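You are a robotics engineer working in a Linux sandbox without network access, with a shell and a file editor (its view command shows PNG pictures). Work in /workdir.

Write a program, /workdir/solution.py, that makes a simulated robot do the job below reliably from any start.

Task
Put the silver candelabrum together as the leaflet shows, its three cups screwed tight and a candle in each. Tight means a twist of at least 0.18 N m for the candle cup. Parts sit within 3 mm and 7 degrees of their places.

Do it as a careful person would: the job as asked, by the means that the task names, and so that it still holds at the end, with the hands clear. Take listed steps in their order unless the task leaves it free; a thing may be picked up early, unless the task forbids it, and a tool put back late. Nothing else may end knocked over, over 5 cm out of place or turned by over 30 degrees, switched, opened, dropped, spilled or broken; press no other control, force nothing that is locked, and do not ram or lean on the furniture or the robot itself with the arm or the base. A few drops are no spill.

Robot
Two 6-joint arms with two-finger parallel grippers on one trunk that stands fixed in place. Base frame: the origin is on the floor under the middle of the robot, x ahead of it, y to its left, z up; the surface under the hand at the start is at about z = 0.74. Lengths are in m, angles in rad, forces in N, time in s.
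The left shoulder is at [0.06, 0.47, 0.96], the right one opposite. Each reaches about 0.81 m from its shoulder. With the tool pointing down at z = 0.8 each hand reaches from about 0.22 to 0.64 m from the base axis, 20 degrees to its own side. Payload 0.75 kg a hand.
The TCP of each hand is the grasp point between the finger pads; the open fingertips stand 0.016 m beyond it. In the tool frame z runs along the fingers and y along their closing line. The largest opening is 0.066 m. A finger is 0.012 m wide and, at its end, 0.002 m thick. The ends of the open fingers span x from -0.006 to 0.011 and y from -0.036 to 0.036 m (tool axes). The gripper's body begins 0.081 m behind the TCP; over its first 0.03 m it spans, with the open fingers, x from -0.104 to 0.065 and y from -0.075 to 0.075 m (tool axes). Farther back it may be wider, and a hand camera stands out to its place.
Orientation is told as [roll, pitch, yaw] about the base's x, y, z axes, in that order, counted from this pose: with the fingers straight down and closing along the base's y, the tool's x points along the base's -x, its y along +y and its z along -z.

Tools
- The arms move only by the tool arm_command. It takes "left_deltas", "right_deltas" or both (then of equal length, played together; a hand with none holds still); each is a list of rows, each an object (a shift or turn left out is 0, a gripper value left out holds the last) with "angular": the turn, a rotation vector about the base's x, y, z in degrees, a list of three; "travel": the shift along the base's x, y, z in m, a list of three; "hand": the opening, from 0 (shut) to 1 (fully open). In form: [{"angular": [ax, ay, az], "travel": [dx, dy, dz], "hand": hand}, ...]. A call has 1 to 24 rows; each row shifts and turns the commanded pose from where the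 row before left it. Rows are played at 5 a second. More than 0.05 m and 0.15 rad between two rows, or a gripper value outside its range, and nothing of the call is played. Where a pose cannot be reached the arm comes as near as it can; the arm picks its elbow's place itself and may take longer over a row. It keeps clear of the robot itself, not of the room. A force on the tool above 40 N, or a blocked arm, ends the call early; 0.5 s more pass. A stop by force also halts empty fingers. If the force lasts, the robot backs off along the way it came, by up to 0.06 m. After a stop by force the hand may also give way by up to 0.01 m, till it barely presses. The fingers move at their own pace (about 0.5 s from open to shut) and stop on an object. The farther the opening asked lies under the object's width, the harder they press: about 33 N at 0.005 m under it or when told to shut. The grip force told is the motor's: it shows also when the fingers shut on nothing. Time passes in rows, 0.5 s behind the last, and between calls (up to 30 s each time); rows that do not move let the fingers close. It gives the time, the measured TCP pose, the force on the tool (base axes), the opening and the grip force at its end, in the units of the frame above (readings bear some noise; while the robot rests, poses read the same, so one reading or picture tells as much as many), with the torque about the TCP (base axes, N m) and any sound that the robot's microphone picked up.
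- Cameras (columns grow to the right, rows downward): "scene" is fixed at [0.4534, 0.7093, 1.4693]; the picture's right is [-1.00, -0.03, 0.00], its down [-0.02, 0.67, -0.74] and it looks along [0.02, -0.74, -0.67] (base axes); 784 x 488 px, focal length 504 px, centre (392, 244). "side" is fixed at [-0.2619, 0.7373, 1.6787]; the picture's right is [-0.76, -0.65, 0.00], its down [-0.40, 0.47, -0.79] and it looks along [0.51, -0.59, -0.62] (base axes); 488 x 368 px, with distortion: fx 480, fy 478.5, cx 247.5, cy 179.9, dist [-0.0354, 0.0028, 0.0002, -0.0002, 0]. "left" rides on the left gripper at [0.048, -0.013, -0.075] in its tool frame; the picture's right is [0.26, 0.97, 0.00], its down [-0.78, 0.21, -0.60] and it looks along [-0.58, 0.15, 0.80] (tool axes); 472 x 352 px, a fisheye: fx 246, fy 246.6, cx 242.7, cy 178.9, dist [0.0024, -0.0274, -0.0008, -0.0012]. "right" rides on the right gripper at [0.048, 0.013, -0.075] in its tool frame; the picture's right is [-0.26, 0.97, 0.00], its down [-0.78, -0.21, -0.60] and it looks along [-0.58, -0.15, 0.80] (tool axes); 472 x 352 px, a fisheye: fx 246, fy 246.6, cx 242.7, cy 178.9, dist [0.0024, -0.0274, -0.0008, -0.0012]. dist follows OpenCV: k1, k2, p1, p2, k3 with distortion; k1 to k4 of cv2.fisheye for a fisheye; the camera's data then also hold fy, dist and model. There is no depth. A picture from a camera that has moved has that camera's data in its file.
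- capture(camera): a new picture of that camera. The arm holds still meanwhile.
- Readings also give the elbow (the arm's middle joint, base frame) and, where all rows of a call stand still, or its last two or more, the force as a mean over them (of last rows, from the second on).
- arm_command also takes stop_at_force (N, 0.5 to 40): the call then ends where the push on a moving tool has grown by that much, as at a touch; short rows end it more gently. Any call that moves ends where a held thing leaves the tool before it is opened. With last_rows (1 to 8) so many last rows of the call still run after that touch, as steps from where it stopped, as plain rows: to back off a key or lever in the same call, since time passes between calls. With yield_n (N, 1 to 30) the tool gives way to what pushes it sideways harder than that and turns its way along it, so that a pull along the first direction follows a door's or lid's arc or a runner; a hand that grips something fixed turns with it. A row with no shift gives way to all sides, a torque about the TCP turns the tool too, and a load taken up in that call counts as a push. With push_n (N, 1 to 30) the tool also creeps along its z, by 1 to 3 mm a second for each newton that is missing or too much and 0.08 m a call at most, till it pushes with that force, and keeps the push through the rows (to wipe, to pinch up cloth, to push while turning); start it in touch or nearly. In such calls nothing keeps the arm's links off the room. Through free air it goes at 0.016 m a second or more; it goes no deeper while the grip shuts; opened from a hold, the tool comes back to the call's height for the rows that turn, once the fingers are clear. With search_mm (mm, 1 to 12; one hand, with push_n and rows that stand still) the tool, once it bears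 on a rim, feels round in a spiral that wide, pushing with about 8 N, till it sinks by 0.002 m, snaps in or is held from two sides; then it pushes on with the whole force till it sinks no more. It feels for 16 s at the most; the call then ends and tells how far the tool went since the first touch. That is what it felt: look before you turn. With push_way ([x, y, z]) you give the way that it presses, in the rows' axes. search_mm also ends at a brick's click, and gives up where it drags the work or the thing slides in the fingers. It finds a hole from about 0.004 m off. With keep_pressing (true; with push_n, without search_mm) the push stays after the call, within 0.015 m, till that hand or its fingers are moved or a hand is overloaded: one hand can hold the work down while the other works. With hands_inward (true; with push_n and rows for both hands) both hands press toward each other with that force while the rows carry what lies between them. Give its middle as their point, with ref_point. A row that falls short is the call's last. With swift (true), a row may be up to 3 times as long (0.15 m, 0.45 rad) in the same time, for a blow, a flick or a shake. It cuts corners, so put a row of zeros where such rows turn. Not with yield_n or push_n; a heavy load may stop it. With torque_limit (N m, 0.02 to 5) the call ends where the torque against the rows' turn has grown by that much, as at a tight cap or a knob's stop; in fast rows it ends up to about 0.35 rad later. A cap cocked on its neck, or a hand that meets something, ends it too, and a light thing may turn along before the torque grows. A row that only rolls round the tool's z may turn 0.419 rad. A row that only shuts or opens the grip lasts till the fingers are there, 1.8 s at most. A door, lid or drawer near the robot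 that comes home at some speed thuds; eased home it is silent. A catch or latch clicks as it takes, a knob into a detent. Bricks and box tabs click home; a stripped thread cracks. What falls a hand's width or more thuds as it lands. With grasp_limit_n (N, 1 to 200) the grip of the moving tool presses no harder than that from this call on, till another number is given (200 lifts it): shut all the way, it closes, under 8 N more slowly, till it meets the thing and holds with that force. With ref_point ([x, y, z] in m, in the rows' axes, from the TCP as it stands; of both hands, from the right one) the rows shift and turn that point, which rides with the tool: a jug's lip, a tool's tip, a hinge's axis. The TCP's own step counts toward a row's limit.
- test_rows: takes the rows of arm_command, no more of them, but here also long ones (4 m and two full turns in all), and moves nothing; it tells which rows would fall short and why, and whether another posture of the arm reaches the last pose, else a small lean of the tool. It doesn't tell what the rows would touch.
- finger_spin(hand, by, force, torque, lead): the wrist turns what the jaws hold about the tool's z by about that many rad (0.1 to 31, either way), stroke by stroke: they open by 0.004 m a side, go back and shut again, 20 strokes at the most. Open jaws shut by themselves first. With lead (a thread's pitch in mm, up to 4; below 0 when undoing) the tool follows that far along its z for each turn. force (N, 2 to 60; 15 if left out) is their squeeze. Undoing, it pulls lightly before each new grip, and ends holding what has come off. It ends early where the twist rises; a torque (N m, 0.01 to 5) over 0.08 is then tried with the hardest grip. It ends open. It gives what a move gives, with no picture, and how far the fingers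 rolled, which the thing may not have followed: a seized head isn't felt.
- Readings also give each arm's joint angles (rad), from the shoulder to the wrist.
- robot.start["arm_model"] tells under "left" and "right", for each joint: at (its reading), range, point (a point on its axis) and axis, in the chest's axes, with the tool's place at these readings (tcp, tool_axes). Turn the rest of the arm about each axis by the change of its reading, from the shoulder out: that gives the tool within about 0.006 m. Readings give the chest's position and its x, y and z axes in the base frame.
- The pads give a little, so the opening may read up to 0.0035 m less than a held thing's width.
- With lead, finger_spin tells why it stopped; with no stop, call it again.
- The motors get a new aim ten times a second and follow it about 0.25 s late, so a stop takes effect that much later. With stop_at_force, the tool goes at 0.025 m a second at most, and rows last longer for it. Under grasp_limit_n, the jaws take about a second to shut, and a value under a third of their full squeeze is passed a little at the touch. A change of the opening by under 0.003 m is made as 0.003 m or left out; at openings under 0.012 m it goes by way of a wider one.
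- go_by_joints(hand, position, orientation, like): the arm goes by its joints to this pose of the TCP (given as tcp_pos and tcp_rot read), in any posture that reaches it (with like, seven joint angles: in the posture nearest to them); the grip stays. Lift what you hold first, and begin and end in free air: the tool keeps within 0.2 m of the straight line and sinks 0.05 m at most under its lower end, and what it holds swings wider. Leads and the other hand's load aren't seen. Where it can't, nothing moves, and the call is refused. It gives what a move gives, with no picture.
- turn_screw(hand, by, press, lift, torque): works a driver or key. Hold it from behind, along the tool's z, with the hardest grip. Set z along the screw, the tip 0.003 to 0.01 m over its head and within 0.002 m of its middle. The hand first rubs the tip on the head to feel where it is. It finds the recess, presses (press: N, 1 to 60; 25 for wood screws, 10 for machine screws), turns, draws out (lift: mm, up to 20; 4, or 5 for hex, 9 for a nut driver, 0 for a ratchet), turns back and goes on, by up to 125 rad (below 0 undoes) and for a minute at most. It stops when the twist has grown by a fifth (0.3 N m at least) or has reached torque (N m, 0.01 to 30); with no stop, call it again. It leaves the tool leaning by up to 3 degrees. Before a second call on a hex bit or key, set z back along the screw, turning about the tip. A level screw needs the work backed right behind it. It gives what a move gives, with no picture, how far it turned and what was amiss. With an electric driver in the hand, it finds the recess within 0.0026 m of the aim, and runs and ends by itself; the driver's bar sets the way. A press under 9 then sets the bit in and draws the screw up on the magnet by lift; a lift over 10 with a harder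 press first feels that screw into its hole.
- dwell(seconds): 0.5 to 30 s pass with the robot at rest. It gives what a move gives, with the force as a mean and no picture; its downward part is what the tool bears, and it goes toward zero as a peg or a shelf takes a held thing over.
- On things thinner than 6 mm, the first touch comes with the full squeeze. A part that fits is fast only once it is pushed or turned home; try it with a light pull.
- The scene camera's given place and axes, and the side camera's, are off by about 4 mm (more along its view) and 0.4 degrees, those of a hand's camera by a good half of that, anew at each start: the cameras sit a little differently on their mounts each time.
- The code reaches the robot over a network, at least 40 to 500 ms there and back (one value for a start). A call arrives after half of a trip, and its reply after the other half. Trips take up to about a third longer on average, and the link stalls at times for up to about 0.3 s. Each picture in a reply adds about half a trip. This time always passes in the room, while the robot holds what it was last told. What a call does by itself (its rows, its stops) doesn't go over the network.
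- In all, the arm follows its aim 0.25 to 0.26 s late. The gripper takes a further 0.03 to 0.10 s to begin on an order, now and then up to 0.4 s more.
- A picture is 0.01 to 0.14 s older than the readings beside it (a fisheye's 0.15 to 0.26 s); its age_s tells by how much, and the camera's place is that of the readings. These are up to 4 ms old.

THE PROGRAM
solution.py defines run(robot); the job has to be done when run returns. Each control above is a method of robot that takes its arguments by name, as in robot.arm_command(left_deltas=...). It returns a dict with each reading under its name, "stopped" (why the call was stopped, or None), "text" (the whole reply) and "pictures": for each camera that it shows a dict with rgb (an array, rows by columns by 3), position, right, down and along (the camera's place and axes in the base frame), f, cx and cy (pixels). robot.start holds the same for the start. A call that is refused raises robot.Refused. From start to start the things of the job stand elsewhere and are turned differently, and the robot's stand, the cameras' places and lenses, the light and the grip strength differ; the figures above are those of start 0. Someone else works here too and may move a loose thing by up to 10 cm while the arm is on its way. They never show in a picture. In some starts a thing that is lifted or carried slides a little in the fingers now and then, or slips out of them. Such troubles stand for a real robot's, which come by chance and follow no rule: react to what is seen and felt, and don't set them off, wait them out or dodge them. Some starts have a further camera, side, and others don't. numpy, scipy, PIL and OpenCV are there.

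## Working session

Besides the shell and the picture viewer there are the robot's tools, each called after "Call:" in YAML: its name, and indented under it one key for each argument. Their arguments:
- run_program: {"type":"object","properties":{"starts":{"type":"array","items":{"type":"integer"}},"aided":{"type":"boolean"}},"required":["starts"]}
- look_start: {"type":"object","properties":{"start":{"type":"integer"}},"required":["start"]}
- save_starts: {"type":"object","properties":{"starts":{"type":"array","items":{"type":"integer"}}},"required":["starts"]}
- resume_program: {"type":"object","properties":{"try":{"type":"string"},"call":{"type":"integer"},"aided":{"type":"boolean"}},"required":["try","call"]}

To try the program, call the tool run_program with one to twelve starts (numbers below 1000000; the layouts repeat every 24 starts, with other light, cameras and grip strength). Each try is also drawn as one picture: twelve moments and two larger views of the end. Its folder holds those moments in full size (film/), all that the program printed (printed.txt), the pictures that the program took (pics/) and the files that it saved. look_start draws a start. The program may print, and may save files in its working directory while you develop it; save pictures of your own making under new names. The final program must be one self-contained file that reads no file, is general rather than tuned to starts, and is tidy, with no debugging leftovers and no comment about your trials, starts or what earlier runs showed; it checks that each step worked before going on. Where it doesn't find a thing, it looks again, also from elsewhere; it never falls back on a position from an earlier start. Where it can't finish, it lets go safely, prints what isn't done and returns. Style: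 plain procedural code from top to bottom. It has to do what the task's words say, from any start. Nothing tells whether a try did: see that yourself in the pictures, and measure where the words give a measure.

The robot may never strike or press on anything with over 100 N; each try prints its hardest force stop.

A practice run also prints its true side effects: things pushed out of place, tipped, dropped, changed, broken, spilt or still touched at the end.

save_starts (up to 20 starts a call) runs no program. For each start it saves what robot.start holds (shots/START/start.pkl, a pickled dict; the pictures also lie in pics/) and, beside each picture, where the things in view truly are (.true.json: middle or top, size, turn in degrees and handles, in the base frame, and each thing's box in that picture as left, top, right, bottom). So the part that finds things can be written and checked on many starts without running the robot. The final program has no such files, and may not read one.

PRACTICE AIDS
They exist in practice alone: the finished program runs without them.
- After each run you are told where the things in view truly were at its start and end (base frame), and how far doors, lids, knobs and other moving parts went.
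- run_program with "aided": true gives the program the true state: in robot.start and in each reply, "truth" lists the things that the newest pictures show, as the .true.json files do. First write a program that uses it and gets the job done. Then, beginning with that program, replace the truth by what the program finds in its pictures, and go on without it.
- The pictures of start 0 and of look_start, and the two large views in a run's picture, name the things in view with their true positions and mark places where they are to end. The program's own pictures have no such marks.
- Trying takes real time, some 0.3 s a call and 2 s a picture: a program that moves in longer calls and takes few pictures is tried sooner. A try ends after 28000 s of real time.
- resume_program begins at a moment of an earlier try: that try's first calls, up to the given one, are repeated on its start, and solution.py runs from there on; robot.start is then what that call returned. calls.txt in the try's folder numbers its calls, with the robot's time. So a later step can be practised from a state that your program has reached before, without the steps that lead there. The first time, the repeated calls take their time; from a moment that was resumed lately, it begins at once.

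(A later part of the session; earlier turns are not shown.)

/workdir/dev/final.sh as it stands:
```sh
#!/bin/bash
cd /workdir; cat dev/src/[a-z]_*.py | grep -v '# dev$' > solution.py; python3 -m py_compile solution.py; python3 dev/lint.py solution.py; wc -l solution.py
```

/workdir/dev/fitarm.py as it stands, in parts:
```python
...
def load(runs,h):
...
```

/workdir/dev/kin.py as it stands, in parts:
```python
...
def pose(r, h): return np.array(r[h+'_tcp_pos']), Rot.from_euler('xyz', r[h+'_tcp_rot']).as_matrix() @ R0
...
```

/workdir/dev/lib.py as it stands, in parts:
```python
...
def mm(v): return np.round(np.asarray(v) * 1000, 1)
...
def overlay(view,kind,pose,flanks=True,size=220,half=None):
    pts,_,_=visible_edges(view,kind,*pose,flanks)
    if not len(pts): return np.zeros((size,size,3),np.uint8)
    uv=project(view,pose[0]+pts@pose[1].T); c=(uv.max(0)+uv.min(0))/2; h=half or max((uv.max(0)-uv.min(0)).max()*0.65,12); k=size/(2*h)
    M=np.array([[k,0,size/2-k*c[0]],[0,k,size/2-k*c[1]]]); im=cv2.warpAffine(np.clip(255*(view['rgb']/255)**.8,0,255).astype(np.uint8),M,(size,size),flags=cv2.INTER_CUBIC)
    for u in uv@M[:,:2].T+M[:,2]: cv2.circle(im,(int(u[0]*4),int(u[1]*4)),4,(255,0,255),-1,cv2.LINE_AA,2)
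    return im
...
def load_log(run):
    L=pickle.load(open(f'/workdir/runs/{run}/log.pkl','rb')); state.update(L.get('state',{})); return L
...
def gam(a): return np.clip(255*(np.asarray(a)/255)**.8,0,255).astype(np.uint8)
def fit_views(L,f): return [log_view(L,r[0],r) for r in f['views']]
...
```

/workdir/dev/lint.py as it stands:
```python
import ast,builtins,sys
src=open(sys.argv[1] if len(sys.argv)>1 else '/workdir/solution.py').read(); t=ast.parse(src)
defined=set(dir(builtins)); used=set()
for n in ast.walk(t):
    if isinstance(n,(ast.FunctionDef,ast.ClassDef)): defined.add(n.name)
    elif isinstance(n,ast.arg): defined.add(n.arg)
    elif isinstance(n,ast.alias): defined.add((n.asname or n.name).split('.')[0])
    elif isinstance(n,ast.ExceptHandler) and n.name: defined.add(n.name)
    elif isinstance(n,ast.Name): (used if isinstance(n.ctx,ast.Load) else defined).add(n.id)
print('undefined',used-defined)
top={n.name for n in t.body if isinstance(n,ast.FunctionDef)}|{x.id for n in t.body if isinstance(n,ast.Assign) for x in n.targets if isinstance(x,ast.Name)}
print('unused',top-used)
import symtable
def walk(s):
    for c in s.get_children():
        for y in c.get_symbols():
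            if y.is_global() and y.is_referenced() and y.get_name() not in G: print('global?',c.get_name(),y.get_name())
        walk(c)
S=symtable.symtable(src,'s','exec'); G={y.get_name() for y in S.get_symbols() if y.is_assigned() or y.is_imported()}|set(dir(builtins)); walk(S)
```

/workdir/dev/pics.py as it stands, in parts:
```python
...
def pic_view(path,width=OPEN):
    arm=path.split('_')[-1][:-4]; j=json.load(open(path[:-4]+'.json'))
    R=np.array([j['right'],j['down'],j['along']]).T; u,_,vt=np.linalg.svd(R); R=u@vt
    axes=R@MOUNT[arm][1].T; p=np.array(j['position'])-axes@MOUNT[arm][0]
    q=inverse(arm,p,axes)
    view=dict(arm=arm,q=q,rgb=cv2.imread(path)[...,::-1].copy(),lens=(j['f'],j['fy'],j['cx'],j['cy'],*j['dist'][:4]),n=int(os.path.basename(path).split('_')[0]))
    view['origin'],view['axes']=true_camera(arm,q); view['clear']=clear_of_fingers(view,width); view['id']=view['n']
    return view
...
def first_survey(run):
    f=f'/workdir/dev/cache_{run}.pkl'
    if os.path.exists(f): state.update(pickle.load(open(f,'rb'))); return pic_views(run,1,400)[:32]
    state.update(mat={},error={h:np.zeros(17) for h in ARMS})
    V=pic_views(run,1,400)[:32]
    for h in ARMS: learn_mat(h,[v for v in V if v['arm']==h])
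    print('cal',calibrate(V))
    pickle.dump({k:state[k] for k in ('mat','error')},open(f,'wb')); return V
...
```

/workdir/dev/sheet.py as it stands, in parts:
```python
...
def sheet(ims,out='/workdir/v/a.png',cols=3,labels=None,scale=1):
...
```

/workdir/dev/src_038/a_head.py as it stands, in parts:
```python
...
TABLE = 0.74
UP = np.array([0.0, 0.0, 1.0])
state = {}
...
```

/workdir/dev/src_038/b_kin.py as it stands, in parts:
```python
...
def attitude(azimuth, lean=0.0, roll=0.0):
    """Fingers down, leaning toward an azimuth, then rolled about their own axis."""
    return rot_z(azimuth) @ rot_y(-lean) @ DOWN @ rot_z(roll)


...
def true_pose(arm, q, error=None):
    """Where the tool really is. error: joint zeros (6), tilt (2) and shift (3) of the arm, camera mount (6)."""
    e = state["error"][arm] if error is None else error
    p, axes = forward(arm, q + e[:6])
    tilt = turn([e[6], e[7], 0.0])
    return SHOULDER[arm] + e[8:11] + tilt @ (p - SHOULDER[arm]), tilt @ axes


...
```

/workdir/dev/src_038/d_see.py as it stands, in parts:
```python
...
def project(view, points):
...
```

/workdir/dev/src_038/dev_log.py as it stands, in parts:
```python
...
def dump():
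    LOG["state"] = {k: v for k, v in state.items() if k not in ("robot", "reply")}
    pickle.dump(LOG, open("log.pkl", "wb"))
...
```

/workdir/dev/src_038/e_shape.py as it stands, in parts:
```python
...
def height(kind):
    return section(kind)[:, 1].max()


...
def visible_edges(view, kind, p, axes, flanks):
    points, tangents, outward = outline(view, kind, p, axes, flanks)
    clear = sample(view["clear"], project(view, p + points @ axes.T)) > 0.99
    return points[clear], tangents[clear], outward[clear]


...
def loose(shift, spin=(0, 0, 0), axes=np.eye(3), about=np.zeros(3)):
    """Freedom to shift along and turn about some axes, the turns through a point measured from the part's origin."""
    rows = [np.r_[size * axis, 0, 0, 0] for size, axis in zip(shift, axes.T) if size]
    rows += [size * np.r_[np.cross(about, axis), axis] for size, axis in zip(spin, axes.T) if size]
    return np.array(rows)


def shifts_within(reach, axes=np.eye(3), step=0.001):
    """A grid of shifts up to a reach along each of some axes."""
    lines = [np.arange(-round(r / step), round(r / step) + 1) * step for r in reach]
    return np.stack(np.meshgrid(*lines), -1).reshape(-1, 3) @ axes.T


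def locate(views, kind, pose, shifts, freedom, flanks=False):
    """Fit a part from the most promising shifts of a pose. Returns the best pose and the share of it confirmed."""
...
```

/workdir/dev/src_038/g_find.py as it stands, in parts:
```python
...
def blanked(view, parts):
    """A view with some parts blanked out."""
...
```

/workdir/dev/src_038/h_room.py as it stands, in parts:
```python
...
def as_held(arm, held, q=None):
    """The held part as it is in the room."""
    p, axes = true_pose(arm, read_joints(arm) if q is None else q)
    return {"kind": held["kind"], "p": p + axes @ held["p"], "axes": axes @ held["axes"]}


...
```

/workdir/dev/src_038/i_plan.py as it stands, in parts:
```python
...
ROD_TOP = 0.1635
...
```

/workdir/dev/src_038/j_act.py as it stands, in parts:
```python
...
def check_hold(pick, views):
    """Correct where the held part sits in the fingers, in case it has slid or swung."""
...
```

```bash
cd /workdir; cat > /tmp/a.py <<'E'
exec(open('/workdir/dev/pics.py').read())
first_survey('038_start138')
def hold_fit(views, held):
    pick=dict(arm='left',held=held,width=0.0176)
    state['reply']={'left_grip_width':0.0176}
    check_hold(pick,views); return held
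ims=[];names=[]
def pv(run,n): return pic_view(f'/workdir/runs/{run}/pics/{n}_left.png',0.0176)
for trio,sw in (((300,302,304),35),((312,315,317),35),((415,417,419),20)):
    V=[pv('038_start138',n) for n in trio]
    best=None
    for az,s,roll in itertools.product((90,-90),(sw,-sw),(90,-90)):
        turned=attitude(*np.radians([az+s,90,roll]))
        p,ax=true_pose('left',V[-1]['q'])
        if (ax@turned.T)[2,2]<0.9: continue
        held=dict(kind='branch',p=np.array([0.003,0,0.0205]),axes=turned.T)
        print(trio,az,s,roll,end=' '); hold_fit(V[-2:],held)
        if abs(held['p'][2]-0.0205)>1e-6: best=held
    held=best; print('held',mm(held['p']))
    B=[blanked(v,[as_held('left',held,v['q'])]) for v in V]
    exp=np.array([0.376,-0.074,TABLE+ROD_TOP-height('rod')])
    (p,_),share=locate(B,'rod',(exp,np.eye(3)),shifts_within([0.007,0.007,0.003]),loose([0.002,0.002,0.002]))
    print('rod',mm(p-exp),share)
    for v in V:
        ims.append(overlay(v,'rod',(p,np.eye(3)),size=300,half=40)); names.append(v['n'])
    for v in V:
        h=as_held('left',held,v['q']); ims.append(overlay(v,'branch',(h['p'],h['axes']),size=300)); names.append(v['n'])
for n in (446,449,451,453,455,457,459):
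    v=pv('039_start138',n); h=as_held('left',held,v['q']); print(n,'hub-mouth',mm(h['p']-p-UP*(height('rod')+0.009)),h['axes'][:,2].round(3), 'in tool',mm((h['p']-p-UP*(height('rod')+0.009))@true_pose('left',v['q'])[1]))
    if n in (446,453,459):
        ims.append(overlay(v,'rod',(p,np.eye(3)),size=300,half=40)); names.append(n)
        ims.append(overlay(v,'branch',(h['p'],h['axes']),size=300)); names.append(n)
sheet(ims,labels=names,cols=6,scale=1)
E
python3 /tmp/a.py
```

```text
(300, 302, 304) 90 35 90    hold [ 1.1  0.3 -0.1] 0.2 0.31
(300, 302, 304) 90 -35 90    hold [-0.8  0.1  2.8] -14.2 0.23
(300, 302, 304) -90 35 90    hold [ 1.1  0.3 -0.1] 0.2 0.31
(300, 302, 304) -90 -35 90    hold [-0.8  0.1  2.8] -14.2 0.23
held [ 2.2  0.1 23.3]
rod [-3.4 -0.4  0.5] 0.5829654113478261
(312, 315, 317) 90 35 90    hold [ 1.4  0.3 -0.1] 0.0 0.31
(312, 315, 317) 90 -35 90    hold [1.4 0.2 0.3] -12.9 0.21
(312, 315, 317) -90 35 90    hold [ 1.4  0.3 -0.1] 0.0 0.31
(312, 315, 317) -90 -35 90    hold [1.4 0.2 0.3] -12.9 0.21
held [ 4.4  0.2 20.8]
rod [-3.2 -0.4  0.4] 0.6291557772409427
(415, 417, 419) 90 20 90    hold [0.7 0.2 3.7] -0.6 0.34
(415, 417, 419) 90 -20 90    hold [-0.1 -0.1 -2.8] -35.0 0.26
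(415, 417, 419) -90 20 90    hold [1.4 0.  1.6] 0.4 0.29
(415, 417, 419) -90 -20 90    hold [-0.1 -0.1 -2.8] -35.0 0.26
held [ 2.9 -0.1 17.7]
rod [-2.   0.6  0.8] 0.5257267861555062
446 hub-mouth [-0.6  4.6 -4.1] [-0.045 -0.031  0.998] in tool [-2.6 -4.2 -3.7]
449 hub-mouth [-0.1  5.4 -5.7] [-0.045 -0.03   0.999] in tool [-2.6 -5.9 -4.6]
451 hub-mouth [ 0.1  5.5 -6.4] [-0.044 -0.029  0.999] in tool [-2.5 -6.6 -4.7]
453 hub-mouth [ 0.1  5.4 -7.1] [-0.046 -0.027  0.999] in tool [-2.5 -7.3 -4.6]
455 hub-mouth [ 0.6  5.2 -8.2] [-0.044 -0.025  0.999] in tool [-1.9 -8.4 -4.6]
457 hub-mouth [ 0.7  4.9 -8.9] [-0.047 -0.022  0.999] in tool [-1.8 -9.  -4.4]
459 hub-mouth [ 0.8  4.8 -9.1] [-0.048 -0.02   0.999] in tool [-1.7 -9.3 -4.3]
```

View /workdir/v/a.png

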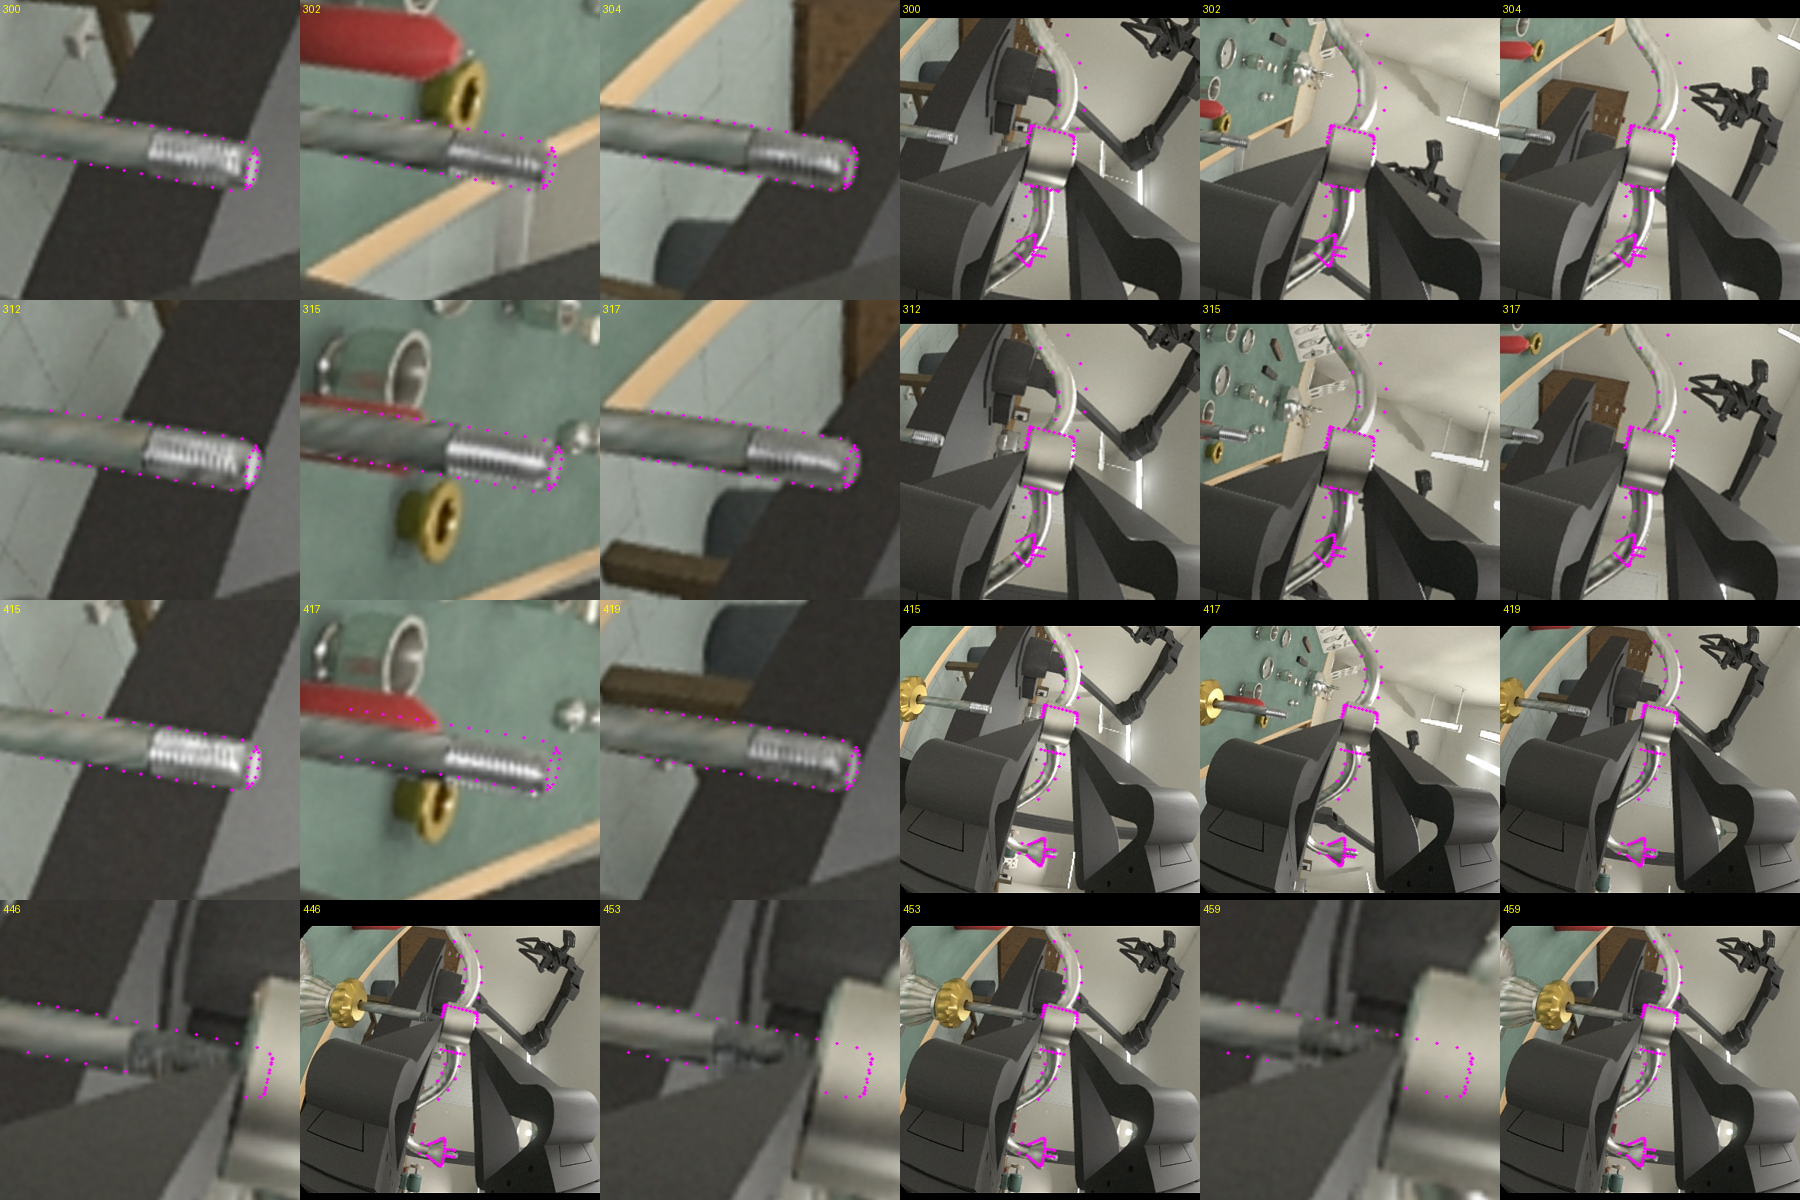

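```bash
cd /workdir; ls runs/*/out.txt | wc -l; for f in $(ls runs/*/out.txt | tail -60); do python3 - "$f" <<'E'
import sys,re
L=open(sys.argv[1]).read().split('\n'); on=False; out=[]
for l in L:
    if 'take branch' in l: on=True; out.append('|'+re.sub(r'.*take branch \[.*?\] ','',l)); continue
    if on and ('take ' in l or 'heading' in l or 'MISHAP' in l): on=False; out.append('=>'+l.strip()[:40]) if 'take ' not in l else None
    if on and any(k in l for k in (' hold',' tap',' feel','set down',' down')): out.append(re.sub(r'\s+',' ',re.sub(r'^[\d\. ]+','',l)).replace('[ ','['))
if out: print(sys.argv[1][5:-8],' '.join(out)[:900])
E
done
```

```text
61
020_start13 |left ('faces', -90, 20, 90) 1.2 down [0.3 0.6 0.1] hold [0.6 0.3 -0.5] -0.5 0.28 down [1.7 0.2 0.4] feel 0.0 [0.6 0.4 -6.8] =>422.0  222    heading [-30.  -43.6] 0.16
021_start13 |left ('faces', -90, 20, 90) 1.2 down [0.5 -0.2 0.2] hold [-0.5 0.3 -0.5] 0.2 0.27 down [0.3 0.2 -3.7] feel 0.0 [-1.8 -0.4 -8.5] =>425.4  259    heading [-30.  -31.9] 0.11
024_start37 |left ('faces', -90, 20, 90) 1.2 down [-0.7 0.2 -1. ] hold [-1.2 0.2 -0.8] 0.1 0.33 down [-0.2 0.2 -1.4] feel 0.0 [0.7 -0.1 -7. ] =>387.4  211    heading [-30.  -24.4] 0.43
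025_start30 |left ('flanks', -160, 30) 3.6 down [-0.3 -0.4 3.8] hold [1.5 0. 2.5] 6.6 0.15 down [-1.8 -1.8 1.5] feel 0.0 [-0.8 -2.7 -3.6] =>582.8  285    heading [120.   97.6] 0.12 |right ('faces', -90, -20, 90) 1.7 down [0.2 -0. -0.3] hold [-1.2 0.1 -0.4] -0.4 0.14 down [0.2 -0.1 0.2] feel 0.0 [1.1 1. -6.3] =>911.0  423    heading [120.  116.6] 0.47
025_start50 |left ('faces', -90, 20, 90) 0.7 down [-0. 0.4 -0.7] hold [-0.1 0.6 2.3] 0.0 0.28 down [-0.3 0.3 -1.6] feel 0.0 [-0.2 0.6 -9.6] =>514.7  245    heading [-45.  -43.7] 0.48
026_start49 |left ('faces', -90, 0, -90) 0.7 down [0.1 0.1 1.1] set down branch [580. 520. 752.5] hold [-0.1 0.1 -0.2] -0.6 0.25 down [-1.8 -0.6 -1.4] |left ('faces', -90, 0, -90) 0.3 down [0.5 0.3 -0.8] hold [-0.5 0.2 -0.5] 0.2 0.39 down [0. 0.3 -0.5] feel 0.0 [0. 0.1 -9.4] =>934.8  455    heading [90.  90.2] 0.44
026_start52 |left ('faces', -90, 20, 90) 0.9 down [-0.5 -0.1 -0.6] hold [0.9 0.3 -0.5] -0.2 0.34 down [0.1 -0.3 -1.2] feel 0.0 [0.8 0.2 -7.1] =>601.0  309    heading [-45.  -30.2] 0.48
026_start53 |left ('faces', -90, 35, 90) 3.8 down [0.2 -1.1 1.4] hold [-1.2 -0.2 -0.7] -0.7 0.27 down [0.2 0.1 0.7] feel 0.0 [0.4 -0.4 -2.6] feel 0.0016 [1.6 1.7 -12.8] =>1181.3  525    heading [-45.  -38.1] 0.4
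029_start56 |left ('faces', -90, 20, 90) 1.0 down [-0.4 0.3 -0.7] hold [-0.8 0.5 -1.1] -0.6 0.28 down [-0. -0. -0.8] feel 0.0 [0.6 -0.3 -3.2] feel 0.0016 [0.7 0. -9.1] =>569.4  273    heading [-45.  -22.5] 0.47
029_start58 |left ('faces', -90, 20, 90) 2.9 down [-0.4 -0.7 0.2] hold [-0. 0.2 -0.6] 0.2 0.32 down [-0.1 0. 1.1] feel 0.0 [-0. -0.1 -6.8] =>519.7  268    heading [-45.  -29.3] 0.47
029_start59 |left ('faces', -90, 20, 90) 0.7 down [0.1 -0.4 1. ] hold [-2.8 0. 0.7] 0.3 0.36 down [-0.2 -0.2 -1.3] feel 0.0 [-0.6 0.3 -8. ] =>711.9  358    heading [-45.  -37.9] 0.47
029_start60 |left ('faces', -90, 20, 90) 1.0 down [0.6 0.8 -0.8] hold [-0.1 0.2 -0. ] 1.2 0.27 down [-0.3 0.2 -1.1] feel 0.0 [1. -1. -0.6] feel 0.0016 [0.4 1.7 -11.9] =>864.8  423    heading [-30.  -9.] 0.41
029_start62 |left ('faces', -90, 0, -90) 1.3 down [-0.1 -0.2 -1.7] hold [-2.3 0. -1. ] 1.1 0.31 down [0.1 0. -0.8] feel 0.0 [0.1 -0.2 -3. ] feel 0.0016 [0.2 -0.5 -6.5] =>536.4  282    heading [90.  87.6] 0.13 |right ('faces', -90, -35, 90) 1.9 down [-0.7 0. 0.8] hold [0.1 0.5 0.8] -0.2 0.26 down [0.4 -0.1 -6.6] feel 0.0 [0.8 0.5 -7.5] =>753.1  387    heading [120.  117.1] 0.53
030_start63 |left ('faces', -90, 0, 90) 1.4 down [-0.3 0.3 0.3] hold [-0.7 0.3 -0.8] 0.2 0.38 down [-0.1 0.3 0.3] feel 0.0 [0.6 -0.4 -7.3] feel 0.0 [-0.4 0. -13.7] =>640.1  320    heading [-30.  -12.8] 0.5
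030_start64 |left ('faces', -90, -35, -90) 1.2 down [-0.7 -0.3 0.1] hold [1.1 0.3 -0.5] -1.1 0.31 down [0.1 -0.3 -0.9] feel 0.0 [-0.1 0.6 -8.9] feel 0.0 [0. 0.4 -12.9] =>501.8  258    heading [120.  122.6] 0.41
030_start68 |left ('faces', -90, 20, 90) 1.7 down [0.3 0. 2.9] hold [0.3 0.1 -1. ] -0.8 0.3 down [-0.2 -0.2 -0.9] feel 0.0 [1. -0.5 -1.2] feel 0.0016 [-0.7 -0.3 -10.9] feel 0.0 [0.6 -0.9 -12.3] =>649.0  294    heading [-45.  -33.6] 0.47
030_start79 |left ('tube', 1, 30) 1.2 down [-1. 0.8 -0.5] =>680.8  347 MISHAP Traceback (most recent |left ('faces', -90, -35, -90) 3.0 down [1. 0.3 7.8] hold [-0.5 0. 0. ] -0.1 0.34 down [-0.7 -0.1 -3.1] feel 0.0 [-0.5 0.7 -7.3] feel 0.0 [-0.6 0.6 -12.7] =>1156.8  609    heading [105.   88.9] 0.4
030_start83 |left ('faces', -90, 20, 90) 0.7 down [0.6 -0.5 -0.5] hold [0.2 -0. 1. ] 0.3 0.25 down [-0.3 0.4 -1.3] feel 0.0 [0.5 -1.3 -1.8] feel 0.0016 [1.3 1.4 -11. ] feel 0.0 [2.7 0.5 -11.2] =>692.7  310    heading [-30.  -30.9] 0.39
031_start66 |left ('faces', -90, 20, 90) 3.0 down [-0.8 -0.2 0. ] hold [-0.2 -0.2 0.3] 0.7 0.28 down [0.4 0.3 -4.1] feel 0.0 [0.5 0.3 -7.2] feel 0.0 [-0. 0.1 -10.5] =>553.1  280    heading [-45.  -31.1] 0.4
031_start67 |left ('faces', -90, 0, 90) 1.0 down [-0.5 0.1 -1.2] hold [-4.2 0.1 0.9] 0.7 0.3 down [0.2 -0.2 -1.2] feel 0.0 [-0.7 -0.6 -1.6] feel 0.0016 [-1.2 -0. -11.6] feel 0.0 [-1.1 -0.1 -11.6] =>1585.8  648    heading [-30.  -30.5] 0.3
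031_start69 |left ('faces', -90, -20, -90) 1.0 down [0.2 0.1 1.2] hold [-0.1 -0. -0.4] -0.8 0.26 down [-0.3 0.2 0.9] feel 0.0 [-0.4 -0.3 -8.1] feel 0.0 [0.4 0.3 -12.7] =>559.6  284    heading [105.   98.4] 0.42
031_start70 |left ('faces', -90, 0, 90) 1.5 down [0.1 -1.4 1.4] set down branch [550. 420. 752.5] hold [0.1 0. 0.1] -0.1 0.28 down [-0.2 -0. -0.3] |left ('faces', -90, 0, 90) 0.1 down [0.3 0.1 2.2] hold [-0.1 0.2 -0.4] 0.4 0.33 down [-0. 0.2 0.4] feel 0.0 [-1.2 -0.6 -7.5] feel 0.0 [-1.1 -0.5 -10.7] =>1080.3  515    heading [-30.  -27.7] 0.4
031_start71 |left ('faces', -90, 20, 90) 0.9 down [0.1 0.1 0.9] hold [-1.6 -0.1 -0.7] 0.1 0.34 down [0.3 -0. 1. ] feel 0.0 [-0.5 0. -2.9] feel 0.0016 [-0.6 -0.1 -7.1] feel 0.0 [0.6 -0.9 -4.6] feel 0.0016 [-0.8 -0.4 -9.9] =>830.7  440    heading [-30. -28.] 0.16 |right ('faces', -90, -35, 90) 1.5 down [0.7 -0.1 -0.3] hold [-0.1 -0.1 -0.4] -0.4 0.24 down [-0.2 0.1 -1.1] feel 0.0 [0.4 0.2 -6.9] feel 0.0 [-0.2 -0.1 -12.4] =>1042.3  545    heading [135. 141.] 0.45
031_start99 |left ('faces', -90, -20, -90) 2.7 down [-1.4 -0.3 -13.1] hold [-3.3 0.2 -7.7] -1.9 0.36 down [-0.2 -0.2 1.3] feel 0.0 [-0.4 0. -0.9] feel 0.0016 [-1.1 -2.1 -2.1] feel 0.0027 [-2.5 -1.3 -4.2] feel 0.0038 [-2.2 -3.4 -2.1] hold [-0.1 -0. 0.2] 1.3 0.39 down [-0.3 -0.2 5. ] feel 0.0 [-0.3 -0.3 -1.6] feel 0.0016 [-0.4 -1.3 -1.8] feel 0.0027 [-1.5 -2.7 -2.1] feel 0.0038 [-2.2 -3.6 -2.8] hold [0. 0. -0.1] 0.3 0.39 down [-0.2 -0.4 5.2] feel 0.0 [0.2 -2. -1. ] feel 0.0016 [-0.7 -3. -1.8] feel 0.0027 [-1.1 -4.6 -2.4] feel 0.0038 [-1.8 -3.8 4.6] =>947.9  432 MISHAP Traceback (most recent |left ('faces', -90, -20, 90) 2.4 down [0.2 -0.1 -3.6] hold [3.3 0.1 1.7] -3.7 0.32 down [-0.1 -0.2 -0.5] feel 0.0 [1. -0.2 -0.6] feel 0.0016 [1.5 -1.2 -3. ] feel 0.0027 [0.9 -0. -7.5] feel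 0.0 [1.1 -1.1 -7.6] feel 0.0016 [0.9 -0.5 -12. ] =>1221.0  552    heading [105.   99.9] 0.4
032_start77 |left ('faces', -90, 35, 90) 3.7 down [-0.1 -0.5 0.8] hold [1.3 0.3 0.3] 0.5 0.31 down [-0.7 -0.2 -1.3] feel 0.0036 [-0.2 0.1 -6.4] feel 0.0085 [-0.1 0. -9.7] =>707.3  367    heading [-45.  -39.9] 0.45
032_start82 |left ('faces', -90, 0, -90) 1.6 down [-0. 0.7 0.3] hold [0.2 0.2 -0.1] -0.2 0.33 down [0.3 -0. -1.9] feel 0.0036 [0.1 1.6 -9.7] feel 0.0085 [0.2 0.6 -13.9] =>602.5  278    heading [90.  79.5] 0.44
032_start85 |left ('faces', -90, 20, 90) 1.4 down [-0.4 0.1 0.1] hold [0.5 0.3 -0.6] 0.2 0.38 down [0.1 0.2 -0.8] feel 0.0036 [0. 0.4 -7.5] feel 0.0085 [0.3 0.6 -12.1] =>810.2  413    heading [-30.  -14.8] 0.42
032_start87 |left ('faces', -90, 0, 90) 1.1 down [0.2 0.2 0.3] hold [-1. 0.2 -1.8] 2.5 0.29 down [-0. 0.7 -2.1] feel 0.0036 [0.7 -0. -6.8] feel 0.0085 [-0.2 0.3 -10.8] =>980.7  496    heading [-30.  -19.6] 0.4
032_start93 |left ('faces', -90, -20, -90) 0.8 down [0. 0.2 0.2] hold [0.4 -0.2 0.2] -0.6 0.18 down [-1.6 0.1 -1.4] feel 0.0036 [-1.6 0.4 -6.9] feel 0.0085 [-1.4 -1. -9.5] =>691.1  346    heading [105.   96.6] 0.39
032_start94 |left ('faces', -90, 20, -90) 2.0 down [-0.1 0.4 1.9] set down branch [520. 490. 752.5] hold [0.1 -0.1 0.2] -0.2 0.26 down [1.1 -0.2 1.5] |left ('faces', -90, -20, -90) 0.6 down [-0.2 -0.3 0.1] hold [0.2 0.1 -0.2] -0.2 0.27 down [0.3 -0.1 -2.3] feel 0.0036 [-0.5 -1.1 -5. ] feel 0.0085 [-0.3 -0.4 -11.6] =>741.8  338    heading [105.  100.1] 0.42
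```

```bash
cd /workdir; cat > solution.py <<'E'
def run(robot):
    r = robot.start
    print({k: r[k] for k in r if k.startswith("left_") or k in ("t", "stopped")}); print(r["text"][:600])
    robot.capture(camera="left"); robot.capture(camera="scene")
E
```

```text
(no output)
```

Call:
resume_program:
  try: "038_start138"
  call: 399

```text
start 138: the program ran to its end; ended at 755 s after 2 calls; force stops 0; side effects: cand branch is still touched; picture: runs/040_start138/film.png
truly, at the start (base frame, m): candelabrum foot middle [0.493, 0.007, 0.822], turned -84.0 degrees; reel collar middle [0.468, 0.171, 0.748], turned -151.0 degrees; fluted stem middle [0.375, -0.084, 0.764], turned 39.0 degrees; gilt knop middle [0.429, 0.292, 0.749], turned 173.0 degrees; silver branch middle [0.586, 0.315, 0.753], turned 128.0 degrees; plain riser middle [0.427, 0.237, 0.753], turned -2.0 degrees; drip pan middle [0.608, -0.043, 0.745], turned -2.0 degrees; gilt nozzle middle [0.325, -0.387, 0.751], turned -96.0 degrees; red candle middle [0.555, 0.148, 0.779], turned -102.0 degrees; drip pan middle [0.463, -0.118, 0.745], turned 180.0 degrees; gilt nozzle middle [0.625, -0.115, 0.751], turned -108.0 degrees; red candle middle [0.367, -0.234, 0.779], turned -17.0 degrees; drip pan middle [0.54, -0.426, 0.745], turned -107.0 degrees; gilt nozzle middle [0.533, -0.131, 0.751], turned -47.0 degrees; red candle middle [0.67, -0.278, 0.779], turned 61.0 degrees; candle cup middle [0.388, -0.289, 0.758], turned 36.0 degrees
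truly, at the end (base frame, m): candelabrum foot middle [0.376, -0.074, 0.822], turned -48.0 degrees; reel collar middle [0.375, -0.073, 0.774], turned 134.0 degrees; fluted stem middle [0.375, -0.073, 0.806], turned -90.0 degrees; gilt knop middle [0.376, -0.074, 0.839], turned -83.0 degrees; silver branch middle [0.372, -0.075, 0.948], turned 133.0 degrees; plain riser middle [0.427, 0.237, 0.753], turned -2.0 degrees; drip pan middle [0.608, -0.043, 0.745], turned -2.0 degrees; gilt nozzle middle [0.325, -0.387, 0.751], turned -96.0 degrees; red candle middle [0.555, 0.148, 0.779], turned -102.0 degrees; drip pan middle [0.445, -0.367, 0.745], turned -30.0 degrees; gilt nozzle middle [0.625, -0.115, 0.751], turned -108.0 degrees; red candle middle [0.367, -0.234, 0.779], turned -17.0 degrees; drip pan middle [0.54, -0.426, 0.745], turned -107.0 degrees; gilt nozzle middle [0.533, -0.131, 0.751], turned -47.0 degrees; red candle middle [0.67, -0.278, 0.779], turned 61.0 degrees; candle cup middle [0.388, -0.289, 0.758], turned 36.0 degrees
{'stopped': None, 't': 755.0, 'left_tcp_pos': [0.3855, -0.0491, 0.9545], 'left_tcp_rot': [1.532, 0.003, 2.707], 'left_contact_force': [8.7, -8.4, -7.2], 'left_ft_torque': [-0.04, 0.0, -0.07], 'left_grip_width': 0.0176, 'left_finger_force': 27.2, 'left_joint angles': [0.689, 0.874, 0.0, 1.201, 1.662, 1.328, 2.627], 'left_elbow': [0.2669, 0.2989, 1.1071]}
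t: 755.0
left_tcp_pos: [0.3855, -0.0491, 0.9545]
left_tcp_rot: [1.532, 0.003, 2.707]
left_contact_force: [8.7, -8.4, -7.2]
left_ft_torque: [-0.04, 0.0, -0.07]
left_grip_width: 0.0176
left_finger_force: 27.2
left_joint angles: [0.689, 0.874, 0.0, 1.201, 1.662, 1.328, 2.627]
left_elbow: [0.2669, 0.2989, 1.1071]
right_tcp_pos: [0.263, -0.5324, 1.0601]
right_tcp_rot: [-0.026, -0.023, -0.007]
right_contact_force: [-0.6, -0.1, 0.1]
right_ft_torque: [0.0, -0.01, 0.0]
right_grip_width: 0.0661
right_finger_force: 0.0
right_joint angles: [-0.281, -0.506, 0.0, 2.049, -0.019, 1.571, -0.276]
right_elbow: [
```

```bash
cd /workdir; bash dev/final.sh
```

```text
undefined set()
unused {'run'}
2265 solution.py
```

```bash
cd /workdir; cat dev/src/dev_log.py; cat > /tmp/b.py <<'E'
exec(open('/workdir/dev/pics.py').read())
# gather in-hand views of the branch (tool level) from dev logs and from clean runs
out=[]
for f in sorted(glob.glob('/workdir/runs/0[23]*/log.pkl')):
    run=f.split('/')[-2]
    if int(run[:3])<26: continue
    try: L=load_log(run)
    except Exception as e: print(run,e); continue
    for ft in L.get('fits',[]):
        if ft['kind']=='branch' and 'check_hold' in ft['who'] and 'sight' in ft['who']:
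            V=fit_views(L,ft)
            out.append(dict(run=run,call=ft['call'],views=[{k:v[k] for k in ('rgb','origin','axes','clear','lens','arm')} for v in V],start=ft['start'] if 'start' in ft else None,pose=ft['pose'],share=ft['share']))
            print(run,ft['call'],mm(ft['pose'][0]),round(ft['share'],2),ft['who'])
pickle.dump(out,open('/tmp/holds.pkl','wb'))
E
time python3 /tmp/b.py | tail -45
```

```text
import pickle, time, sys, traceback, copy
np.set_printoptions(precision=4, suppress=True, linewidth=200)
LOG = {"views": [], "fits": [], "ckpt": {}, "calls": 0}
OUT = open("out.txt", "w")
def note(*a): print("%6.1f %4d" % (state["reply"].get("t", 0), LOG["calls"]), *a, file=OUT, flush=True)
def mm(v): return np.round(np.asarray(v) * 1000, 1)
def logged(view):
    view["id"] = len(LOG["views"])
    LOG["views"].append(dict({k: view[k] for k in ("arm", "q", "lens")}, width=opening(view["arm"]), call=LOG["calls"], truth=state["reply"].get("truth"), png=cv2.imencode(".png", view["rgb"].astype(np.uint8))[1]))
    return view
def keep(views, kind, start, pose, share, count):
    LOG["fits"].append(dict(views=[(v["id"], v["origin"], v["axes"], np.packbits(v["clear"] > 0.5)) for v in views], kind=kind, start=start, pose=pose, share=share, count=count,
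                            who=[f.name for f in traceback.extract_stack()[-3:-1]], call=LOG["calls"]))
def checkpoint():
    LOG["ckpt"][LOG["calls"]] = copy.deepcopy({k: v for k, v in state.items() if k not in ("robot", "reply", "room", "floor", "tops")})
    note("CKPT", "cpu %.0f" % time.process_time())
def dump():
    LOG["state"] = {k: v for k, v in state.items() if k not in ("robot", "reply")}
    pickle.dump(LOG, open("log.pkl", "wb"))
class Counted:
    def __init__(self, robot): self.robot, self.start, self.Refused = robot, robot.start, robot.Refused
    def __getattr__(self, name):
        def call(**kw):
            LOG["calls"] += 1
            return getattr(self.robot, name)(**kw)
        return call
def restore(robot, folder, call):
    old = pickle.load(open("/workdir/runs/%s/log.pkl" % folder, "rb"))
    state.update(old["state"]); state.update(old["ckpt"][call]); state.update(robot=robot, reply=robot.start); LOG["calls"] = call
real_run = main = run
def run(robot):
    try: main(Counted(robot))
    except BaseException: note(traceback.format_exc()); print("CRASH")
    note("END", state.get("done") and len(state["done"]), state.get("tight"), "cpu %.0f" % time.process_time()); dump()
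real	0m6.427s
user	0m0.819s
sys	0m1.578s
```

```bash
cd /workdir; cat > /tmp/b.py <<'E'
exec(open('/workdir/dev/pics.py').read())
out=[]
for f in sorted(glob.glob('/workdir/runs/0[23]*/log.pkl')):
    run=f.split('/')[-2]
    if int(run[:3])<26: continue
    try: L=load_log(run)
    except Exception as e: print(run,e); continue
    for ft in L.get('fits',[]):
        if ft['kind']=='branch' and 'check_hold' in ft['who'] and len(ft['views'])==2:
            V=fit_views(L,ft)
            out.append(dict(run=run,call=ft['call'],views=[{k:v[k] for k in ('rgb','origin','axes','clear','lens','arm')} for v in V],start=ft['start'],pose=ft['pose'],share=ft['share']))
            print(run,ft['call'],mm(ft['start'][0]),mm(ft['pose'][0]),round(ft['share'],2))
pickle.dump(out,open('/tmp/holds.pkl','wb'))
E
time python3 /tmp/b.py | tail -45; cat > /tmp/c.py <<'E'
exec(open('/workdir/dev/pics.py').read())
H=pickle.load(open('/tmp/holds.pkl','rb'))
ims=[];names=[]
def big(v,pose,k=2.6):
    pts,_,_=visible_edges(v,'branch',*pose,True); uv=project(v,pose[0]+pts@pose[1].T)
    im=cv2.resize(gam(v['rgb'])[:,140:340],None,fx=k,fy=k,interpolation=cv2.INTER_CUBIC)
    for u in (uv-[140,0]+.5)*k-.5: cv2.circle(im,(int(u[0]*4),int(u[1]*4)),4,(255,0,255),-1,cv2.LINE_AA,2)
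    return im
for h in [H[i] for i in (-1,-3,-4)]:
    ims.append(big(h['views'][1],h['pose'],3)); names.append(h['run'])
sheet(ims,labels=names,cols=3,scale=1)
E
python3 /tmp/c.py
```

```text
026_start49 441 [ 2.8 -0.  19.7] [ 2.4  0.2 19.1] 0.39
026_start52 289 [ 3.7 -0.  20.1] [ 4.6  0.3 19.7] 0.34
026_start53 506 [ 2.4 -0.  21.8] [ 1.1 -0.2 21. ] 0.27
029_start56 257 [ 3.7  0.  20. ] [ 2.9  0.5 18.9] 0.28
029_start58 253 [ 3.   0.  20.7] [ 3.   0.2 20. ] 0.32
029_start59 343 [ 2.9 -0.  21.5] [ 0.1  0.  22.2] 0.36
029_start60 409 [ 2.8 -0.  19.5] [ 2.7  0.2 19.4] 0.27
029_start62 264 [ 3.3 -0.  18.8] [ 0.9  0.  17.8] 0.31
029_start62 371 [ 3.5 -0.  21.2] [ 3.6  0.5 22. ] 0.26
030_start63 301 [ 3.2  0.  20.8] [ 2.5  0.3 19.9] 0.38
030_start64 242 [ 3.1 -0.  20.6] [ 4.2  0.3 20. ] 0.31
030_start68 277 [ 1.8 -0.  23.1] [ 2.1  0.1 22.1] 0.3
030_start79 588 [-1.2  0.  27.2] [-1.7  0.  27.2] 0.34
030_start83 290 [ 3.3  0.  20.1] [ 3.5 -0.  21. ] 0.25
031_start66 261 [ 3.3 -0.  20.6] [ 3.2 -0.2 20.9] 0.28
031_start67 633 [ 3.3  0.  19.3] [-0.9  0.1 20.2] 0.3
031_start69 269 [ 2.6  0.  21.6] [ 2.5 -0.  21.2] 0.26
031_start70 500 [ 3.2 -0.  22.7] [ 3.1  0.2 22.3] 0.33
031_start71 418 [ 2.6 -0.  21.3] [ 1.  -0.1 20.6] 0.34
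031_start71 528 [ 3.4 -0.  19.9] [ 3.3 -0.1 19.5] 0.24
031_start99 379 [ 8.1 -0.   8.4] [4.8 0.2 0.6] 0.36
031_start99 398 [4.8 0.2 0.6] [4.7 0.1 0.8] 0.39
031_start99 418 [4.7 0.1 0.8] [4.7 0.2 0.7] 0.39
031_start99 535 [ 2.  -0.  17.1] [ 5.3  0.1 18.8] 0.32
032_start77 342 [ 2.7  0.  21.3] [ 4.   0.3 21.6] 0.31
032_start82 263 [ 2.7 -0.  20.8] [ 2.8  0.2 20.7] 0.33
032_start85 393 [ 3.3 -0.  20.7] [ 3.9  0.3 20. ] 0.38
032_start87 473 [ 3.3 -0.  20.8] [ 2.2  0.2 19. ] 0.29
032_start93 323 [ 3.1 -0.  20.7] [ 3.5 -0.2 20.9] 0.18
032_start94 322 [ 3.3  0.  20.7] [ 3.4  0.1 20.5] 0.27
real	0m1.458s
user	0m1.130s
sys	0m0.436s
```

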